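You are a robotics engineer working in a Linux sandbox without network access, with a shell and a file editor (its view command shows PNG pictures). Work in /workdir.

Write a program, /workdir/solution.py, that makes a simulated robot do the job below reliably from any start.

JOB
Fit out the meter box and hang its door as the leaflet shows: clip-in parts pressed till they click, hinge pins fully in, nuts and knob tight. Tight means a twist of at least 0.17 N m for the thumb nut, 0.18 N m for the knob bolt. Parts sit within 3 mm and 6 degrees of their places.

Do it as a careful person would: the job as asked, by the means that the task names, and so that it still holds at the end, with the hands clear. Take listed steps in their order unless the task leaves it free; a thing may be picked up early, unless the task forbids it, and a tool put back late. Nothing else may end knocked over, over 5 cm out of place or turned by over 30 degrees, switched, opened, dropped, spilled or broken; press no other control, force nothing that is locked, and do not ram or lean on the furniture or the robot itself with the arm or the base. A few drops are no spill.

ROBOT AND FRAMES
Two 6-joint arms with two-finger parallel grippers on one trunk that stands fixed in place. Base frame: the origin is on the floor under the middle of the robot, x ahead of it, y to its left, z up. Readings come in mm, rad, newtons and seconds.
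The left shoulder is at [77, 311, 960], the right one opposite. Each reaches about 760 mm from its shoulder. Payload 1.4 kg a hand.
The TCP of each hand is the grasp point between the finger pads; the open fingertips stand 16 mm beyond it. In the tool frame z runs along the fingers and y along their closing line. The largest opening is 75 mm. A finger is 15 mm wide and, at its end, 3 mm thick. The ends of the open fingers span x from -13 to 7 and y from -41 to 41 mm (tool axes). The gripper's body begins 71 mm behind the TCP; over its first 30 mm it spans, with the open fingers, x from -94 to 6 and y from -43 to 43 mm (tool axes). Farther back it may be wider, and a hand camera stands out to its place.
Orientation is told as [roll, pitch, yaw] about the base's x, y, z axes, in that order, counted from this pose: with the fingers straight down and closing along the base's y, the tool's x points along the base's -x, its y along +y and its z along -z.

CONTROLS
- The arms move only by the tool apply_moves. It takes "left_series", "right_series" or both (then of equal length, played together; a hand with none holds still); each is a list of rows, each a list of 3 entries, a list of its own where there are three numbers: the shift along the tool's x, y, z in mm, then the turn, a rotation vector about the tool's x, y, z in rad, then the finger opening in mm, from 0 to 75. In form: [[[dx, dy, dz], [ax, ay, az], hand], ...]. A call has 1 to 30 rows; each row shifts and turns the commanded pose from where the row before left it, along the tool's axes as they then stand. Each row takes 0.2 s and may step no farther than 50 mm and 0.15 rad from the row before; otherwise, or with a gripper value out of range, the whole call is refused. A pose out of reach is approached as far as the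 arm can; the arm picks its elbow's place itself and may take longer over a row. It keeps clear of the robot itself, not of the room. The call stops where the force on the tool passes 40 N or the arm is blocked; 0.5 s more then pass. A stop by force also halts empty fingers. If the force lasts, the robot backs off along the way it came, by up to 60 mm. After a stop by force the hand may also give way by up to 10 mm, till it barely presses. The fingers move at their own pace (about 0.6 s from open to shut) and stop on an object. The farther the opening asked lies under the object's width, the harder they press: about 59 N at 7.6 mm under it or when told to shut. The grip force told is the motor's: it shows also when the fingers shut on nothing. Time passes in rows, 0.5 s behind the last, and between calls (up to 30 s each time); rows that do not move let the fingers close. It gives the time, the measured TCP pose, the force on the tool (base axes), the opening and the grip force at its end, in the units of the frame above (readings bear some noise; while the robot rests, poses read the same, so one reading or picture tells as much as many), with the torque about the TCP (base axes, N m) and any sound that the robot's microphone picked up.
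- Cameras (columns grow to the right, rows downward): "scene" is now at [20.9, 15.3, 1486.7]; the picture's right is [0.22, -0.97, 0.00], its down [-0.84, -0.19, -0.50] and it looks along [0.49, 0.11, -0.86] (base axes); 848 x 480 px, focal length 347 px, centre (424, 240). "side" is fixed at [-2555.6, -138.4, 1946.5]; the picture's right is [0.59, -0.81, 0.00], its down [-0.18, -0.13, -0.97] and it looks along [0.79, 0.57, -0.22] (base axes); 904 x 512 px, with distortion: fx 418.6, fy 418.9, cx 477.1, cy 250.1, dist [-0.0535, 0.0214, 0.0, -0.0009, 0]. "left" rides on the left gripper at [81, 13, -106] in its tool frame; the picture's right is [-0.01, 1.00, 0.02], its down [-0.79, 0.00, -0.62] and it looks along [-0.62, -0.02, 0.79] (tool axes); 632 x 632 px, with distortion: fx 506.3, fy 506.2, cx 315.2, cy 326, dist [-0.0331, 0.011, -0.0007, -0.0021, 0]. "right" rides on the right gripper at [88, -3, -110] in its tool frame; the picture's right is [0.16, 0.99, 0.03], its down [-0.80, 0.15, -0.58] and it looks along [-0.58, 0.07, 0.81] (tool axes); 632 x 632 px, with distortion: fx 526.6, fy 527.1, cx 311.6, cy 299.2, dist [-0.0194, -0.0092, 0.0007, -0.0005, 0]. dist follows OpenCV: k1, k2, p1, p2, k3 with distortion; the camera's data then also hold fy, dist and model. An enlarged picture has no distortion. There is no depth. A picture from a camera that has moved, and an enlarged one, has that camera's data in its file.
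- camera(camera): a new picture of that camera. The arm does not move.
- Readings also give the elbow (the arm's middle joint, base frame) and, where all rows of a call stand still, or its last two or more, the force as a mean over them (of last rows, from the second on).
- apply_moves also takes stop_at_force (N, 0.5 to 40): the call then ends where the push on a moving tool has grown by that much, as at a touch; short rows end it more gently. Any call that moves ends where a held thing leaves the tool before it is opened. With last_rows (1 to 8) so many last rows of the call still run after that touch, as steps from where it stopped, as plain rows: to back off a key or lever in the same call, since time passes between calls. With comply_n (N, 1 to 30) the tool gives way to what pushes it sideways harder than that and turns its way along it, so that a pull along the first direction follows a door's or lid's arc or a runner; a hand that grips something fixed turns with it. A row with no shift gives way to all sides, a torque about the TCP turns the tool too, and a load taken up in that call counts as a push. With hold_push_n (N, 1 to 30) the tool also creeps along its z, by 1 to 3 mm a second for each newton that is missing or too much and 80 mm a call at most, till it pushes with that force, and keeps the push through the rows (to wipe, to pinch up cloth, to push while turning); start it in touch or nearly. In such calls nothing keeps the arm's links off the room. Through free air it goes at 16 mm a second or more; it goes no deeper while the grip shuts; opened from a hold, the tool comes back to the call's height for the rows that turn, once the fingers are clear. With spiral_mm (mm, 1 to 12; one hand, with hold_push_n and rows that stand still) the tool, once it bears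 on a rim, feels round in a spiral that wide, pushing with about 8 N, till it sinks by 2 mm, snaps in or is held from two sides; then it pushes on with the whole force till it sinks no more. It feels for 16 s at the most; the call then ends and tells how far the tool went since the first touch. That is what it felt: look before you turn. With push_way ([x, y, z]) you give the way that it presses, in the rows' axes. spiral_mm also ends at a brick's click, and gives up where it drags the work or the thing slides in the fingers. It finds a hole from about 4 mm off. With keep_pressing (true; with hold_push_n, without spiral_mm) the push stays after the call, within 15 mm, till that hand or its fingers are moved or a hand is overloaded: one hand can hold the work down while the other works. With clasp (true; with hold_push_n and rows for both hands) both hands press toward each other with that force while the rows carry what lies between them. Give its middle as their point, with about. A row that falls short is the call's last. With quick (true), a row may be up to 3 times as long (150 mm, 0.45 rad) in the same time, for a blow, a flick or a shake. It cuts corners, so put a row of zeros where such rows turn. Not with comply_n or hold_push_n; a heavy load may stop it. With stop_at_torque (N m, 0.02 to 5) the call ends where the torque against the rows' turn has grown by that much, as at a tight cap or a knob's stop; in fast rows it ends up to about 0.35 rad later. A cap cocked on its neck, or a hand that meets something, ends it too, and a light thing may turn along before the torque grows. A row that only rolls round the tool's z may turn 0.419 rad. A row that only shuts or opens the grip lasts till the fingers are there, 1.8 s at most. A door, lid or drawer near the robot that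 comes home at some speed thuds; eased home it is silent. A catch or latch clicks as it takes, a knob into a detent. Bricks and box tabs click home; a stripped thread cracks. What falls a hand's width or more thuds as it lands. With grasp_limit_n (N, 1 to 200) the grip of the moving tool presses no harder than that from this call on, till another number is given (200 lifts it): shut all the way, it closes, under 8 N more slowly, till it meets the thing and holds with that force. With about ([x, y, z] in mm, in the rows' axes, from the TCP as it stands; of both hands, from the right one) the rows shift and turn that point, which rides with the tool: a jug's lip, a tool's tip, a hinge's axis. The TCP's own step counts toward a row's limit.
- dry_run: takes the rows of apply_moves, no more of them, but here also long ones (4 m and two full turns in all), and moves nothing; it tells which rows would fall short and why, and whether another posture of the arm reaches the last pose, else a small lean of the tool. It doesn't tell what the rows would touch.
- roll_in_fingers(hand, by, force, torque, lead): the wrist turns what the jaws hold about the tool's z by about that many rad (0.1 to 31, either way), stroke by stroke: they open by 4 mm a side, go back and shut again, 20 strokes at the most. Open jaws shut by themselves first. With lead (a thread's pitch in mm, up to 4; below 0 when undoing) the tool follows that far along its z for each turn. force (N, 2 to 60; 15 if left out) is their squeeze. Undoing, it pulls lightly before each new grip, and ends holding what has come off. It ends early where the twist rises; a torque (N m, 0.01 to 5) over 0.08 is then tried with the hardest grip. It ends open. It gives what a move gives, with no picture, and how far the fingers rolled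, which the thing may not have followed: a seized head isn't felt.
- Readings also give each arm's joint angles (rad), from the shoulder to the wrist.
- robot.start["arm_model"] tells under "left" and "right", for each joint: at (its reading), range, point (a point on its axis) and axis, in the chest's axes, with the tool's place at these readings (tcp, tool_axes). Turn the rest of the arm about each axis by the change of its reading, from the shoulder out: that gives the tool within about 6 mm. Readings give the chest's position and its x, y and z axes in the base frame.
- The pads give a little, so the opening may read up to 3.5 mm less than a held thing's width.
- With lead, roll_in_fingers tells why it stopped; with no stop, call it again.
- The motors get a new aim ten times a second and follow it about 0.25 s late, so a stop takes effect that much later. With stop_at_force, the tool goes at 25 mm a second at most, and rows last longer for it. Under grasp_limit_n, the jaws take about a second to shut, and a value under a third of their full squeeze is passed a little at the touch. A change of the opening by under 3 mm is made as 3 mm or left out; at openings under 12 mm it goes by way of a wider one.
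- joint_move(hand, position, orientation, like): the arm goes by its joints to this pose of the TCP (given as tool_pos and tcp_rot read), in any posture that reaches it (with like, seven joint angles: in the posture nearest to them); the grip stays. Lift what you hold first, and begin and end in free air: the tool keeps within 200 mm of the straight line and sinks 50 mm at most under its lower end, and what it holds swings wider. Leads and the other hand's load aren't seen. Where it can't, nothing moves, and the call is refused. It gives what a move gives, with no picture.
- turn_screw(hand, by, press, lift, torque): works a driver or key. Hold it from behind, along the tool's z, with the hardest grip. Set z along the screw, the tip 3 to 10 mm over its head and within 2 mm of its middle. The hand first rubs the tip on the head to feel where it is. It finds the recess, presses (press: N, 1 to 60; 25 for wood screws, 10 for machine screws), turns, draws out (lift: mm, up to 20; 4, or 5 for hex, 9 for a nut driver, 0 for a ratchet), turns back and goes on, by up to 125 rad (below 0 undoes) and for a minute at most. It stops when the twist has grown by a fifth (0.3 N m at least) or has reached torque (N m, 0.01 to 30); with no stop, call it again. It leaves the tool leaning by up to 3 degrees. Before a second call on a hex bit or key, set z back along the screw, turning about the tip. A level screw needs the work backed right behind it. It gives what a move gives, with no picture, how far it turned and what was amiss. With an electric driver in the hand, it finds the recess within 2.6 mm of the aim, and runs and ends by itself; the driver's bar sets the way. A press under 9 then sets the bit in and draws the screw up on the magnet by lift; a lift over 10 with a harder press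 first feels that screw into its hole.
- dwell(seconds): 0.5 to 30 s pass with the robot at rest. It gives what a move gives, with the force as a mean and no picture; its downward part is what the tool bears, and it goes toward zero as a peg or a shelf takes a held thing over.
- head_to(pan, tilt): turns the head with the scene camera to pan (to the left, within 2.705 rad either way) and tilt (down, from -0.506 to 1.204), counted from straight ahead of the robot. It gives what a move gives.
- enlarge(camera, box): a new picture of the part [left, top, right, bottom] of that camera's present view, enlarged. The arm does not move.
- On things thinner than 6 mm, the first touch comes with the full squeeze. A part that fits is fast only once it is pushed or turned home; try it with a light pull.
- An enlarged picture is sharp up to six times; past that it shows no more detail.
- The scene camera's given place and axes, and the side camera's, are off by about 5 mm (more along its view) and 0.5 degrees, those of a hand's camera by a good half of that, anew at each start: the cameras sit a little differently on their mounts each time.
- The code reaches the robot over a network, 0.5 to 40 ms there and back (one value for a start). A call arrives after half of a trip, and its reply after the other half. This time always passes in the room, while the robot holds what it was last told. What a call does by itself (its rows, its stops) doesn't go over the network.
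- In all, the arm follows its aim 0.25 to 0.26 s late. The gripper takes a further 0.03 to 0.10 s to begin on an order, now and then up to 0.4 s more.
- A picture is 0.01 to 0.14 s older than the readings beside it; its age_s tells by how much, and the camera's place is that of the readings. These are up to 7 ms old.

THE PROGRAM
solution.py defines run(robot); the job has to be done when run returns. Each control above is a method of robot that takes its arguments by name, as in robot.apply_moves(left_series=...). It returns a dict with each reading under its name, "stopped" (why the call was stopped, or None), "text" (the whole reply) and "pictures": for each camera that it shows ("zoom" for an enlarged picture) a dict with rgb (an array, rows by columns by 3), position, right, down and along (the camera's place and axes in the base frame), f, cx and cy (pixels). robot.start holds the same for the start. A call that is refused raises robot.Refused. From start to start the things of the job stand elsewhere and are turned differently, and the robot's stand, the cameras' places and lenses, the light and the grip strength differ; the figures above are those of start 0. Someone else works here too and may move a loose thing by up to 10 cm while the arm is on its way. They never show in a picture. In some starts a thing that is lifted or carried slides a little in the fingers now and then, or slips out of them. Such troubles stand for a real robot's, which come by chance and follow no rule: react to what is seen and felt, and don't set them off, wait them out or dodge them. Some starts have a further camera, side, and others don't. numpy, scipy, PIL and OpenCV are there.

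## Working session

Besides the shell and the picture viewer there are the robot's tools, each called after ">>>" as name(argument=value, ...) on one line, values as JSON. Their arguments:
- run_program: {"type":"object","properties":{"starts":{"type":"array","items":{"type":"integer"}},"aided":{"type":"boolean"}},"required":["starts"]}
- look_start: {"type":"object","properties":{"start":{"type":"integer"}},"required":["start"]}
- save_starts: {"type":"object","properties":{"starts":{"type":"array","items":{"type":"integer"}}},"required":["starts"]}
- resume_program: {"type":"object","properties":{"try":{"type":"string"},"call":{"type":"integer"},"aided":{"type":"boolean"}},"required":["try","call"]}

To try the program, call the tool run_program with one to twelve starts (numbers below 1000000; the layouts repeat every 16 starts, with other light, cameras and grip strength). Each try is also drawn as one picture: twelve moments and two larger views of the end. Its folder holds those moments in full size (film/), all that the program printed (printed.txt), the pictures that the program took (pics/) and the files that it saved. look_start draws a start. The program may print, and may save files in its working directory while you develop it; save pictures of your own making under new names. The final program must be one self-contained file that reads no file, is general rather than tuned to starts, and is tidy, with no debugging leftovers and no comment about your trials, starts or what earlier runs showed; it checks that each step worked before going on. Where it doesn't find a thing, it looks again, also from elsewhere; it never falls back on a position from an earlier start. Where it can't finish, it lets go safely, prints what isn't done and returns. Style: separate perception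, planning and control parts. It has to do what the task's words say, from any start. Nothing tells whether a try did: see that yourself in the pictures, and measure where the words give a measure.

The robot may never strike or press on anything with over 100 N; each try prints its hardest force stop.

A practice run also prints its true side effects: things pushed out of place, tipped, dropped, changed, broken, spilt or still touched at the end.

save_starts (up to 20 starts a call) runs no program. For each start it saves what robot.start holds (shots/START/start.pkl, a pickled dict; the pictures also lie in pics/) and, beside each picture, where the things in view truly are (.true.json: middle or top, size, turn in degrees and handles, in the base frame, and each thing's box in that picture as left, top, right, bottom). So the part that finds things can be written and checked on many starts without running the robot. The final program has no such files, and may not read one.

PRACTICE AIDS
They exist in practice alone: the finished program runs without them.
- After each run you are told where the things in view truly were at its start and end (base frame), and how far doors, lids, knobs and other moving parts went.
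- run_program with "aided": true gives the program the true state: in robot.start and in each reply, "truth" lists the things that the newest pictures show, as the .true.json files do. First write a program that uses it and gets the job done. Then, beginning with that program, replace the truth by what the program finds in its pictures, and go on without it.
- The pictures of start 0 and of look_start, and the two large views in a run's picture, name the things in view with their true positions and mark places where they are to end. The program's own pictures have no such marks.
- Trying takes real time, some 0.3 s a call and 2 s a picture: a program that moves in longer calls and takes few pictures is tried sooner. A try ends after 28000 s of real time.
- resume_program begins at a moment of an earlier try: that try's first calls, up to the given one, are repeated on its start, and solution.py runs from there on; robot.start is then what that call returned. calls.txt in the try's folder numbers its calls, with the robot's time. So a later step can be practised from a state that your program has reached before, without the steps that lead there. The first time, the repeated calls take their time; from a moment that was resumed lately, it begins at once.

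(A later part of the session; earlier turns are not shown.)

```bash
cd /workdir && ls && wc -l src/*.py && cat mk.sh
```

```text
bak
data
exp
mk.sh
pics
runs
shots
solution.py
src
start0
tools
   231 src/a_geometry.py
   265 src/b_solids.py
   236 src/c_models.py
   268 src/d_fitting.py
   216 src/e_recognise.py
   108 src/f_calibration.py
   256 src/f_world.py
   333 src/g_planning.py
   188 src/h_control.py
   295 src/i_handling.py
   250 src/j_job.py
  2646 total
#!/bin/bash
cd /workdir; cat src/*.py ${@/#/exp/} > solution.py; python3 -c "exec(compile(open('solution.py').read(),'solution.py','exec'))"
```

```bash
cd /workdir && cat src/i_handling.py
```

```text
# ======================================================================================
# Control, part 2: picking parts up, carrying them and setting them down.
# ======================================================================================

class Handler:
    """Moves parts about with one hand at a time, while the other one is parked."""

    def __init__(self, robot):
        self.robot, self.world = robot, World(robot)
        self.calibration = self.world.calibration
        self.arms = {hand: Arm(robot, hand, self.calibration) for hand in HANDS}
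        self.latest_pick, self.random = None, np.random.default_rng(0)

    def get_bearings(self):
        """Finds the box, learns from views of it how each arm's readings err, and finds the parts."""
        world = self.world
        for hand, arm in self.arms.items():
            arm.command = PARKED[hand]
            arm.get_in_step()
        world.find_box()
        for hand, arm in self.arms.items():
            arm.opening, seen = 30.0, 0
            tools = viewing_poses(self.calibration.mount(hand), world.box, world.box.world((0, 0, 20)), 335)
            for joints in unlike_postures(arm.chain, tools, 14):
                if seen < 7:
                    arm.fly([arm.joints, joints])
                    view = world.hand_view(arm)
                    if seen < 3:
                        world.sight_fingers(arm, view)
                    if world.sight(arm, view, world.box.middle, 0.38):
                        world.note_grey(view, hand)
                        seen += 1
            arm.fly([arm.joints, arm.chain.solve(PARKED[hand])[0]])
            if seen < 4:
                raise Trouble(f"the {hand} camera does not show the box")
        world.take_stock()

    def space(self, *without):
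        return Space(self.world.relief(*without), self.world.home, {hand: arm.chain for hand, arm in self.arms.items()})

    def travel(self, arm, tool):
        """Goes through the air to a pose, clear of what stands on the bench."""
        arm.get_in_step(only_if_lost=bool(arm.part))
        goal = arm.chain.reach_for(tool)
        corners = self.space().route(arm.hand, arm.target, goal, max(arm.opening, arm.width), arm.load)
        if not corners:
            raise Trouble("there is no free way")
        arm.fly(corners)

    def park(self, *arms):
        for arm in arms or self.arms.values():
            if gap(arm.tool, PARKED[arm.hand])[0] > 60:
                self.travel(arm, PARKED[arm.hand])

    def call_up(self, hand):
        """Parks the other arm, and uses the free view that this gives to see whether the box has moved."""
        other = self.arms[HANDS[hand == "left"]]
        if gap(other.tool, PARKED[other.hand])[0] > 60:
            self.park()
            self.world.track_jig()
        return self.arms[hand]

    def pick(self, part, grasp, away):
        """Looks at a part from close by, takes it and shifts it away. Gives the arm, or None if it has no room."""
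        world, arm, self.latest_pick = self.world, self.call_up(grasp.hand), (part, grasp)
        tool = part.body.pose @ grasp.tool
        arm.opening, up = self.space(part).roomy_opening(arm.hand, tool, grasp.width)[0], way_out(tool)
        rise = max(part.body.corners[:, 2].max() + 12 - apply(tool, (0, 0, FINGERTIP))[2], 22)
        self.travel(arm, lifted(tool, rise, up))
        self.look_at(arm, part)
        tool = part.body.pose @ grasp.tool
        opening, room = self.space(part).roomy_opening(arm.hand, tool, grasp.width)
        if room < -1:
            part.failed_grasps.append(grasp)
            return None
        if abs(opening - arm.opening) > 2.5:
            arm.set_fingers(opening)
        if gap(arm.tool, lifted(tool, rise, up))[0] > 2.5:
            arm.glide(lifted(tool, rise - 4, up))
        self.straddle(arm, part, grasp)
        arm.set_fingers(0)
        if not -4.5 < arm.width - grasp.width < 3:
            raise Trouble(f"the fingers shut to {arm.width} mm on the {grasp.width:.1f} mm of the {part.kind.name}")
        arm.take(part, centred(inverse(arm.tool) @ part.body.pose, inverse(grasp.tool)))
        tool = arm.tool
        arm.glide(shifted(tool, away))
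        if (arm.tool - tool)[:3, 3] @ unit(away) < 0.3 * norm(away):
            arm.glide(tool)
            self.release(arm, tool @ arm.load.pose)
            raise Stuck(f"the {part.kind.name} does not come away")
        view = world.hand_view(arm)
        if not any(world.sight_load(arm, view, doubt) for doubt in (2.0, 4.0)):
            raise Trouble(f"the {part.kind.name} sits badly in the fingers")
        return arm

    def straddle(self, arm, part, grasp):
        """Brings the open fingers round a part, and looks whether they are."""
        for tolerance in (2.3, 2.8, 3.5):
            tool = part.body.pose @ grasp.tool
            arm.home_in(tool, 1.6, way_out(tool))
            view = self.world.hand_view(arm)
            self.world.sight(arm, view, part.body.middle)
            self.world.sight_part(arm, view, part)
            if gap(arm.tool, part.body.pose @ grasp.tool)[0] < tolerance:
                return
        raise Trouble(f"the fingers don't get round the {part.kind.name}")

    def hover(self, arm, place, height, axis=Z):
        """Carries the load to over a place, and looks how hand and load stand."""
        self.travel(arm, lifted(place @ inverse(arm.load.pose), height, axis))
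        self.check(arm, place)

    def check(self, arm, place):
        view = self.world.hand_view(arm)
        self.world.sight(arm, view, place[:3, 3])
        if not any(self.world.sight_load(arm, view, doubt) for doubt in (1.0, 4.0)):
            raise Trouble(f"the {arm.part.kind.name} has slipped in the fingers")

    def release(self, arm, place):
        """Lets go of the load at a place and draws back."""
        tool, held = arm.tool, arm.load.at(place)
        arm.set_fingers(self.space().roomy_opening(arm.hand, tool, arm.width + 2)[0])
        arm.drop().body = held
        arm.glide(lifted(tool, 15, way_out(tool)))
        arm.rise(max(held.corners[:, 2].max() + 14 - apply(arm.tool, (0, 0, FINGERTIP))[2], 8))

    def lower(self, arm, place):
        tool = place @ inverse(arm.load.pose)
        path = arm.line(tool, speed=20)
        arm.follow(path + arm.line(tool, -(arm.weight + 0.8) * Z, place[:3, 3], start=path[-1]))
        self.release(arm, shifted(place, (arm.held.pose - place)[:3, 3] * [1, 1, 0]))

    def put(self, arm, place):
        part = arm.part
        self.hover(arm, place, HOVER)
        self.lower(arm, place)
        self.look_at(arm, part)

    def look_at(self, arm, part):
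        """Corrects the places of a lying part and of its neighbours."""
        world, view = self.world, self.world.hand_view(arm)
        world.sight(arm, view, part.body.middle)
        if not world.sight_part(arm, view, part):
            part.lose()
            world.find_missing(world.finder(view, arm.hand))
            raise Trouble(f"the {part.kind.name} is no longer where it was")
        for other in world.parts:
            if other is not part and other.body and not other.fitted and other.body.distance(part.body.middle) < 45:
                world.sight_part(arm, view, other)

    def search(self):
        """Looks with the hands for the parts that the head doesn't make out: where they may be, then all over."""
        world = self.world
        for part in world.parts:
            bodies = [body for body in (part.hunch and part.hunch.body, part.trace) if body]
            for spots in ([body.middle for body in bodies], world.box.world(HIDING_PLACES)):
                for hand, spot in itertools.product(HANDS, spots):
                    if not part.body:
                        with contextlib.suppress(Trouble):
                            self.peer(hand, part, spot)

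    def peer(self, hand, part, spot):
        """Looks at a spot from two sides, unless the part turns up sooner."""
        world, space = self.world, self.space()
        spot = np.append(spot[:2], max(space.relief.height(spot, -6), space.relief.bench) + 8)
        far = any(other.kind.large and not other.body for other in world.parts)
        tools = viewing_poses(self.calibration.mount(hand), world.box, spot, 340 if far else 230)
        for joints in unlike_postures(space.chains[hand], tools[space.blindness(hand, tools, spot) < 0.1], 2):
            if not part.body:
                arm = self.call_up(hand)
                arm.opening = 60.0
                self.travel(arm, arm.chain.forward(joints))
                view = world.hand_view(arm)
                world.sight(arm, view, spot)
                world.find_missing(world.finder(view, hand))

    def stops(self, part, near):
        """The places where a part may be set down."""
        box, relief = self.world.box, self.space(part).relief
        if part.kind.large:
            return wide_resting_places(part.kind, box, self.world.home, relief)
        return resting_places(part.kind, box, relief, near)

    def get_clear(self, arm):
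        """After trouble: eases off, sets down what the hand still holds and parks it."""
        arm.get_in_step(only_if_lost=True)
        if gap(arm.tool, PARKED[arm.hand])[0] < 60 and not arm.part:
            return
        if arm.torques.any():
            arm.fly([arm.target, arm.joints])
        if arm.part and (arm.width < 0.5 * arm.grip or arm.part.fitted):
            arm.drop()
        if not arm.part and arm.width > 3:
            arm.set_fingers(max(arm.opening, arm.width + 8))
        arm.rise(35)
        if arm.part:
            self.set_aside(arm)
        self.park(arm)

    def set_aside(self, arm):
        """Sets the load down at some place within easy reach, not the same one each time."""
        places = (np.array(self.stops(arm.part, arm.held.middle))[:, None] @ arm.part.kind.alike).reshape(-1, 4, 4)
        tools = places @ inverse(arm.load.pose)
        costs = self.space().pose_costs(arm.hand, arm.joints, tools, arm.width + 8)
        best = np.argmin(costs + self.random.uniform(0, 300, len(costs)))
        self.travel(arm, lifted(tools[best], HOVER))
        self.lower(arm, places[best])

    def bring(self, part, goals, approach=HOVER * Z):
        """Takes a part in a grasp that suits one of some places, setting it down on the way if need be.

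        The places are in the box's frame. Gives the arm and the place that it suits, in the room.
        """
        for _ in range(7):
            box = self.world.box
            planner = Planner(part.kind, box.scale, self.space(part), part.failed_grasps)
            transfer = planner.first_transfer(part.body.pose, box.pose @ goals, self.stops(part, part.body.middle), approach)
            if not transfer:
                break
            way = (transfer.place - part.body.pose)[:3, 3]
            seated = transfer.final and norm(way) < norm(approach) and norm(cross(way, unit(approach))) < 4
            arm = self.pick(part, transfer.grasp, approach if seated else HOVER * Z)
            place = self.world.box.pose @ inverse(box.pose) @ transfer.place
            if arm and transfer.final:
                return arm, place
            if arm:
                self.put(arm, place)
        raise Trouble(f"no grasp takes the {part.kind.name} to its place")

    def strays(self):
        """The small parts that would not ride safely on the board: off it, on its very edge, or apt to roll or topple."""
        box = self.world.box

        def astray(part):
            (x, y, _), height = box.local(part.body.middle), box.local(part.body.corners)[:, 2].min() - BOARD_TOP
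            unsteady = part.kind is KNOB or part.kind.round and abs(part.body.pose[2, 2]) < 0.9
            return height < -4 or y < BOARD_Y[0] + 5 or abs(x) > BOARD_X[1] - 5 or unsteady and height < 10

        return [part for part in self.world.parts if part.body and not (part.kind.large or part.fitted) and astray(part)]

    def put_on_board(self, part):
        places = resting_places(part.kind, self.world.box, self.space(part).relief, part.body.middle)
        upright = [place for place in places if place[2, 2] > 0.9]
        self.put(*self.bring(part, inverse(self.world.box.pose) @ (upright or places)))

    def slide_jig(self, offset):
        """Slides the box on its board, with both hands on its front wall, to some way before its first place."""
        home, spots = self.world.home, np.array([(x, -101, 0) for x in WALL_GRIPS])
        for tolerance in (12, 12, 15, 20, 30):
            distances = (home.world(spots) - self.world.box.world(spots)) @ home.pose[:3, 1] - offset
            if abs(distances.mean()) < tolerance:
                return
            self.shove(distances)
        raise Trouble("the board does not slide")

    def shove(self, distances):
        """Pushes or pulls the places of the front wall that the hands take, each by its distance, or till one slips."""
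        box, back, pulling = self.world.box, self.world.home.pose[:3, 1], distances.mean() < 0
        way, lengths, contact = (-back, -distances, WALL_CONTACT[True]) if pulling else (back, distances, WALL_CONTACT[False])
        arms, firsts, lasts = list(self.arms.values()), [], []
        self.park()
        for arm, x, distance in zip(arms, WALL_GRIPS, distances):
            firsts.append(wall_pose(arm.chain, box, x, pulling))
            lasts.append(wall_pose(arm.chain, box.at(shifted(box.pose, distance * back)), x, pulling))
            arm.opening, before = 0.0, shifted(firsts[-1], -7 * way)
            self.travel(arm, before @ pose(-45 * Z) if pulling else lifted(before, 35))
            self.world.sight(arm, self.world.hand_view(arm), before[:3, 3])
            arm.glide(before)
        gone, forces, downs, risen = 0.0, np.full(2, 3.0), np.zeros(2), np.zeros(2)
        try:
            while gone < lengths.mean() - 4 and forces.max() < 26 and risen.max() < 22:
                share = min((gone + 8) / lengths.mean(), 1)
                tools = [blend(first, last, share) for first, last in zip(firsts, lasts)]
                drive({arm: arm.line(tool, force * way - down * Z, apply(tool, contact), speed=15)
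                       for arm, tool, force, down in zip(arms, tools, forces, downs)})
                moved = np.array([apply(arm.tool, contact) - apply(first, contact) for arm, first in zip(arms, firsts)])
                reached, risen = moved @ way - 0.1 * forces, moved[:, 2]
                gone, forces = max(reached.mean(), 0), np.maximum(forces + np.clip(0.2 * (share * lengths - reached), -1.5, 1.5), 2)
                downs = np.clip(downs + 0.15 * risen, 0, 8)
        finally:
            drive({arm: arm.line(shifted(arm.tool, -10 * way)) for arm in arms})
            self.world.move_jig(pose(gone * way))
            for arm in arms:
                arm.fly([arm.target, arm.chain.reach_for(lifted(arm.tool @ pose(-12 * Z), 42))])
            self.park()
            self.world.track_jig(20.0)


def centred(found, planned):
    """Where a part comes to sit in the tool's frame, once the closing fingers have squared and centred it."""
    middle = apply(found @ inverse(planned), (0, 0, 10))
    square = turned(found, rotvec(swing(found[:3, :3] @ planned[1, :3], Y)), middle)
    return shifted(square, -middle[1] * Y)
```

```bash
cd /workdir && cat src/j_job.py
```

```text
# ======================================================================================
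# Control, part 3: fitting the parts, in the leaflet's order.
# ======================================================================================

Step = collections.namedtuple("Step", "kind fastening seat rim inside turn", defaults=[np.eye(3)])
PANEL = np.array([0, 27.5, RAIL_TOP])
STEPS = (  # A part that is off centre is stopped at `rim` over its seat; one that has entered is lower than `inside`.
    *(Step(CABLE_GROMMET, "clip", (*at, -3.2), 5.5, 3.8) for at in CABLE_HOLES),
    Step(EARTH_GROMMET, "clip", (*EARTH_HOLE, -3.2), 5.5, 3.8),
    Step(FUSE_BOARD, "rest", PANEL, 14.2, 11.0),
    *(Step(NUT, "thread", (*at, RAIL_TOP + 4.1), 11.0, 8.2) for at in STUDS),
    *(Step(CARRIER, "clip", PANEL + (*at, BASE_FLOOR), 8.3, 6.8) for at in FUSE_BASES),
    Step(LINK, "clip", PANEL + (*LINK_FRAME, 4.1), 5.0, 3.3),
    Step(SWITCH, "clip", PANEL + (*SWITCH_FRAME, 4.1), 5.0, 3.3),
    Step(METER, "clip", PANEL + (*METER_FRAME, 4.1), 5.0, 3.3),
    Step(COVER, "clip", PANEL + (*METER_FRAME, 4.1) + (0, -31.45, 7.9), 10.3, 7.0),
    Step(DOOR, "rest", (0, 0, 49.0), 11.0, 8.0),
    *(Step(PIN, "slide", (side * (HINGE_END - 43.5), HINGE_Y, HINGE_Z), 43.5, 35.0, rot(side * Y * math.pi / 2))
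      for side in (-1, 1)),
    Step(KNOB, "thread", (*KNOB_HOLE, 48.5), 13.0, 8.0),
    Step(WINDOW, "clip", (*CUT_OUT, 58.5), 4.0, 2.8))
KNOB_TO_RACK = Step(KNOB, "rest", KNOB_IN_RACK[:3, 3], 14.0, 9.0, KNOB_IN_RACK[:3, :3])
PITCH, SNUG, TIGHT, VERY_TIGHT = 1.0, 0.14, 0.24, 0.34


class Fitter(Handler):
    def persist(self, action, *arguments):
        """Carries out an action; after trouble, frees the hands, looks the bench over and tries again."""
        trouble = self.latest_pick = None
        for _ in range(8):
            try:
                if trouble:
                    self.recover()
                return action(*arguments)
            except (Trouble, self.robot.Refused) as error:
                trouble = error
        raise Trouble(str(trouble))

    def recover(self):
        if self.latest_pick:
            (part, grasp), self.latest_pick = self.latest_pick, None
            part.failed_grasps.append(grasp)
        for arm in self.arms.values():
            self.get_clear(arm)
        self.look_round()

    def look_round(self):
        self.park()
        self.world.track_jig(6.0)
        self.world.survey()
        self.search()

    def draw_near(self):
        """Makes the parts safe on the board and draws it to where the arms reach well into the box."""
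        world, tended = self.world, []
        while part := next((part for part in self.strays() if tended.count(part) < 2), None):
            tended.append(part)
            with contextlib.suppress(Trouble):
                self.persist(self.secure, part)
            if not self.strays():
                self.persist(self.look_round)
        self.persist(self.slide_jig, np.clip(world.home.pose[0, 3] - WORKING_DISTANCE, 0, LONGEST_PULL))
        self.persist(self.look_round)

    def secure(self, part):
        if part not in self.strays():
            return
        if part.kind is KNOB:
            self.bed_down(*self.fetch(part, KNOB_TO_RACK), KNOB_TO_RACK)
        else:
            self.put_on_board(part)

    def carry_out(self, step):
        part = next((part for part in self.world.parts if part.fitted is step), None) or self.fit(step)
        if step.fastening == "thread":
            self.tighten(part, step)

    def clear_up(self):
        """Frees the hands and slides the board back to where it stood."""
        self.persist(self.recover)
        self.persist(self.slide_jig, 8.0)

    def fetch(self, part, step):
        box = self.world.box
        seat = pose(np.multiply(step.seat, box.scale), step.turn)
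        return self.bring(part, [seat], (step.rim * box.scale + 18) * box.pose[:3, :3] @ step.turn[:, 2])

    def fit(self, step):
        """Brings a part to its seat and presses it in, or sets it on its thread. Gives the part."""
        parts = [part for part in self.world.parts if part.kind is step.kind and part.body and not part.fitted]
        if not parts:
            raise Trouble(f"no {step.kind.name} is to be seen")
        seat = self.world.box.place(pose(step.seat, step.turn))
        part = min(parts, key=lambda part: gap(part.body.pose, seat)[0])
        try:
            arm, place = self.fetch(part, step)
        except Stuck:
            if step.fastening != "thread" or gap(part.body.pose, seat)[0] > step.rim:
                raise
            part.fitted, part.body = step, part.body.at(lifted(seat, step.inside / 2))
            return part
        try:
            {"clip": self.clip_in, "thread": self.start_thread}.get(step.fastening, self.bed_down)(arm, place, step)
        except Trouble:
            if step.fastening == "clip" and arm.clicked:
                part.fitted, part.body = step, Body(part.kind.shape, place, self.world.box.scale)
            elif step.fastening == "slide" and arm.part:
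                arm.glide(lifted(place @ inverse(arm.load.pose), step.rim + 8, place[:3, 2]))
            raise
        part.fitted = step
        return part

    def misfit(self, arm, place):
        """Looks how far the load still stands out of its seat, at its worst corner, and how far it is aside."""
        self.check(arm, place)
        shifts = arm.held.corners - arm.load.at(place).corners
        return float((shifts @ place[:3, 2]).max()), norm(cross((arm.held.pose - place)[:3, 3], place[:3, 2]))

    def offers(self, arm, place, step):
        """Offers the load to its seat with a light push, again and again. Yields whether it is in, and how far aside."""
        axis, rim = place[:3, 2], step.rim * self.world.box.scale
        mouth = lifted(place, rim, axis)
        if self.space().blindness(arm.hand, lifted([mouth @ inverse(arm.load.pose)], 10), mouth[:3, 3] + 10 * Z)[0] > 0.5:
            self.hover(arm, lifted(mouth, 18, axis), 27)
        self.hover(arm, mouth, 18, axis)
        for attempt in range(12):
            arm.glide(lifted(mouth @ inverse(arm.load.pose), 7, axis))
            self.check(arm, place)
            tool = mouth @ inverse(arm.load.pose)
            path, push = arm.line(tool, speed=12), -(3 + 0.5 * attempt) * axis
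            arm.follow(path + arm.line(lifted(tool, -min(rim / 2, 6), axis), push, place[:3, 3], start=path[-1]))
            height, aside = self.misfit(arm, place)
            yield height < step.inside * self.world.box.scale and aside < 3.5, aside
        raise Trouble(f"the {step.kind.name} does not enter its seat")

    def press(self, arm, tool, axis, point, forces):
        """Presses harder and harder, till something is heard to snap in, and eases off to a light push."""
        for force in forces:
            if not arm.clicked:
                arm.glide(tool, -force * axis, point)
        arm.glide(tool, -6 * axis, point)

    def clip_in(self, arm, place, step):
        """Presses the load till it clicks: first as it is held, then with the fingertips on its top."""
        part, axis, opening = arm.part, place[:3, 2], arm.width - 10 if arm.width > 27 else 0
        for entered, aside in self.offers(arm, place, step):
            tool = place @ inverse(arm.load.pose)
            if entered or aside < 1.2 or arm.clicked:
                self.press(arm, tool, axis, place[:3, 3], (10, 16, 22))
                if arm.clicked or self.misfit(arm, place)[0] < step.inside:
                    break
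        self.release(arm, place)
        if not arm.clicked:
            tool, point = pressing_pose(part.body, tool, opening)
            arm.set_fingers(opening)
            arm.home_in(lifted(tool, 4, axis), 2.0, axis)
            arm.glide(lifted(tool, 1, axis), -3 * axis, point)
            self.press(arm, tool, axis, point, (12, 18, 24, 28, 32, 35))
            arm.glide(lifted(tool, 14, axis))
        if not arm.clicked:
            raise Trouble(f"the {part.kind.name} does not click")

    def start_thread(self, arm, place, step):
        if any(entered for entered, _ in self.offers(arm, place, step)):
            self.release(arm, lifted(place, (arm.held.pose - place)[2, 3]))

    def bed_down(self, arm, place, step):
        """Pushes a part that only rests or slides in its seat all the way in, lets go of it and looks at it."""
        part, axis = arm.part, place[:3, 2]
        for entered, _ in self.offers(arm, place, step):
            for force in (6, 9, 12) if entered else ():
                arm.glide(place @ inverse(arm.load.pose), -(arm.weight + force) * axis, place[:3, 3], speed=20)
                height, aside = self.misfit(arm, place)
                if height < (2.5 if part.kind.large else force / 6):
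                    arm.glide(place @ inverse(arm.load.pose), -arm.weight * Z - axis, place[:3, 3])
                    self.release(arm, place)
                    return self.inspect(arm, part, place, 2.0)
                if aside > 6:
                    break

    def inspect(self, arm, part, place, tolerance):
        """Looks whether a part is in its seat and stands out by no more than a tolerance."""
        view, axis = self.world.hand_view(arm), place[:3, 2]
        if self.world.sight(arm, view, place[:3, 3]) and self.world.sight_depth(view, part, axis) is False:
            part.fitted = None
            raise Trouble(f"the {part.kind.name} is not seen in its seat")
        if (part.body.pose - place)[:3, 3] @ axis > tolerance:
            raise Trouble(f"the {part.kind.name} stands out of its seat")

    def tighten(self, part, step):
        """Screws a nut or bolt down, stroke by stroke, till it is tight."""
        world, place = self.world, self.world.box.place(pose(step.seat))
        axis, plan = place[:3, 3], turning_stroke(part.kind, world.box.scale, place, self.space(part))
        if not plan:
            raise Trouble(f"no hand can turn the {part.kind.name}")
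        arm, stroke, width = self.call_up(plan[0]), plan[1], plan[2]
        arm.opening, twists = width + STROKE_PLAY, [0.0]
        self.travel(arm, lifted(stroke[0], part.body.pose[2, 3] - axis[2] + 22))
        part.fitted = None
        self.inspect(arm, part, place, step.inside)
        part.fitted, height, index = step, part.body.pose[2, 3] - axis[2], 0
        while twists[-1] < VERY_TIGHT and sum(twist > TIGHT for twist in twists[-6:]) < 3:
            tools = lifted(stroke, max(height, 0))
            if height < -4 * PITCH:
                part.fitted = None
                raise Trouble(f"the {part.kind.name} does not come tight")
            if index == len(stroke) - 1:
                arm.set_fingers(width + STROKE_PLAY)
                arm.follow(arm.arc(tools[-1], axis, index * STROKE_STEP))
                arm.get_in_step()
                index = 0
                world.sight(arm, world.hand_view(arm), axis)
            elif twists[-1] > TIGHT:
                arm.set_fingers(width + STROKE_PLAY)
            if arm.opening:
                arm.home_in(tools[index], 1.8)
                arm.set_fingers(0)
                if not -4.5 < arm.width - width < 3:
                    raise Trouble(f"the fingers missed the {part.kind.name}")
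            steps = min(2 if max(twists[-3:]) > SNUG else 6 if height < 1.5 * PITCH else 12, len(stroke) - 1 - index)
            arm.follow(arm.arc(tools[index], axis, -steps * STROKE_STEP, -1.5 * Z))
            index, height = index + steps, height - PITCH * steps * STROKE_STEP / (2 * math.pi)
            part.body = part.body.at(lifted(place, max(height, 0)))
            twists.append(arm.twist)
        arm.set_fingers(width + STROKE_PLAY)
        arm.glide(lifted(tools[index], 15))
        arm.rise(12)
        self.inspect(arm, part, place, 2.0)
        part.body = part.body.at(place)


def run(robot):
    fitter, left_to_do = Fitter(robot), list(STEPS)
    try:
        fitter.get_bearings()
        fitter.persist(fitter.search)
        fitter.draw_near()
        while left_to_do:
            fitter.persist(fitter.carry_out, left_to_do[0])
            del left_to_do[0]
        print("All parts are fitted.")
    except (Trouble, robot.Refused) as trouble:
        print(f"Stopped because {trouble}. Not done: {', '.join(step.kind.name for step in left_to_do)}.")
    try:
        if fitter.world.home:
            fitter.clear_up()
    except Trouble as trouble:
        print(f"The board is not back in its place: {trouble}.")
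```

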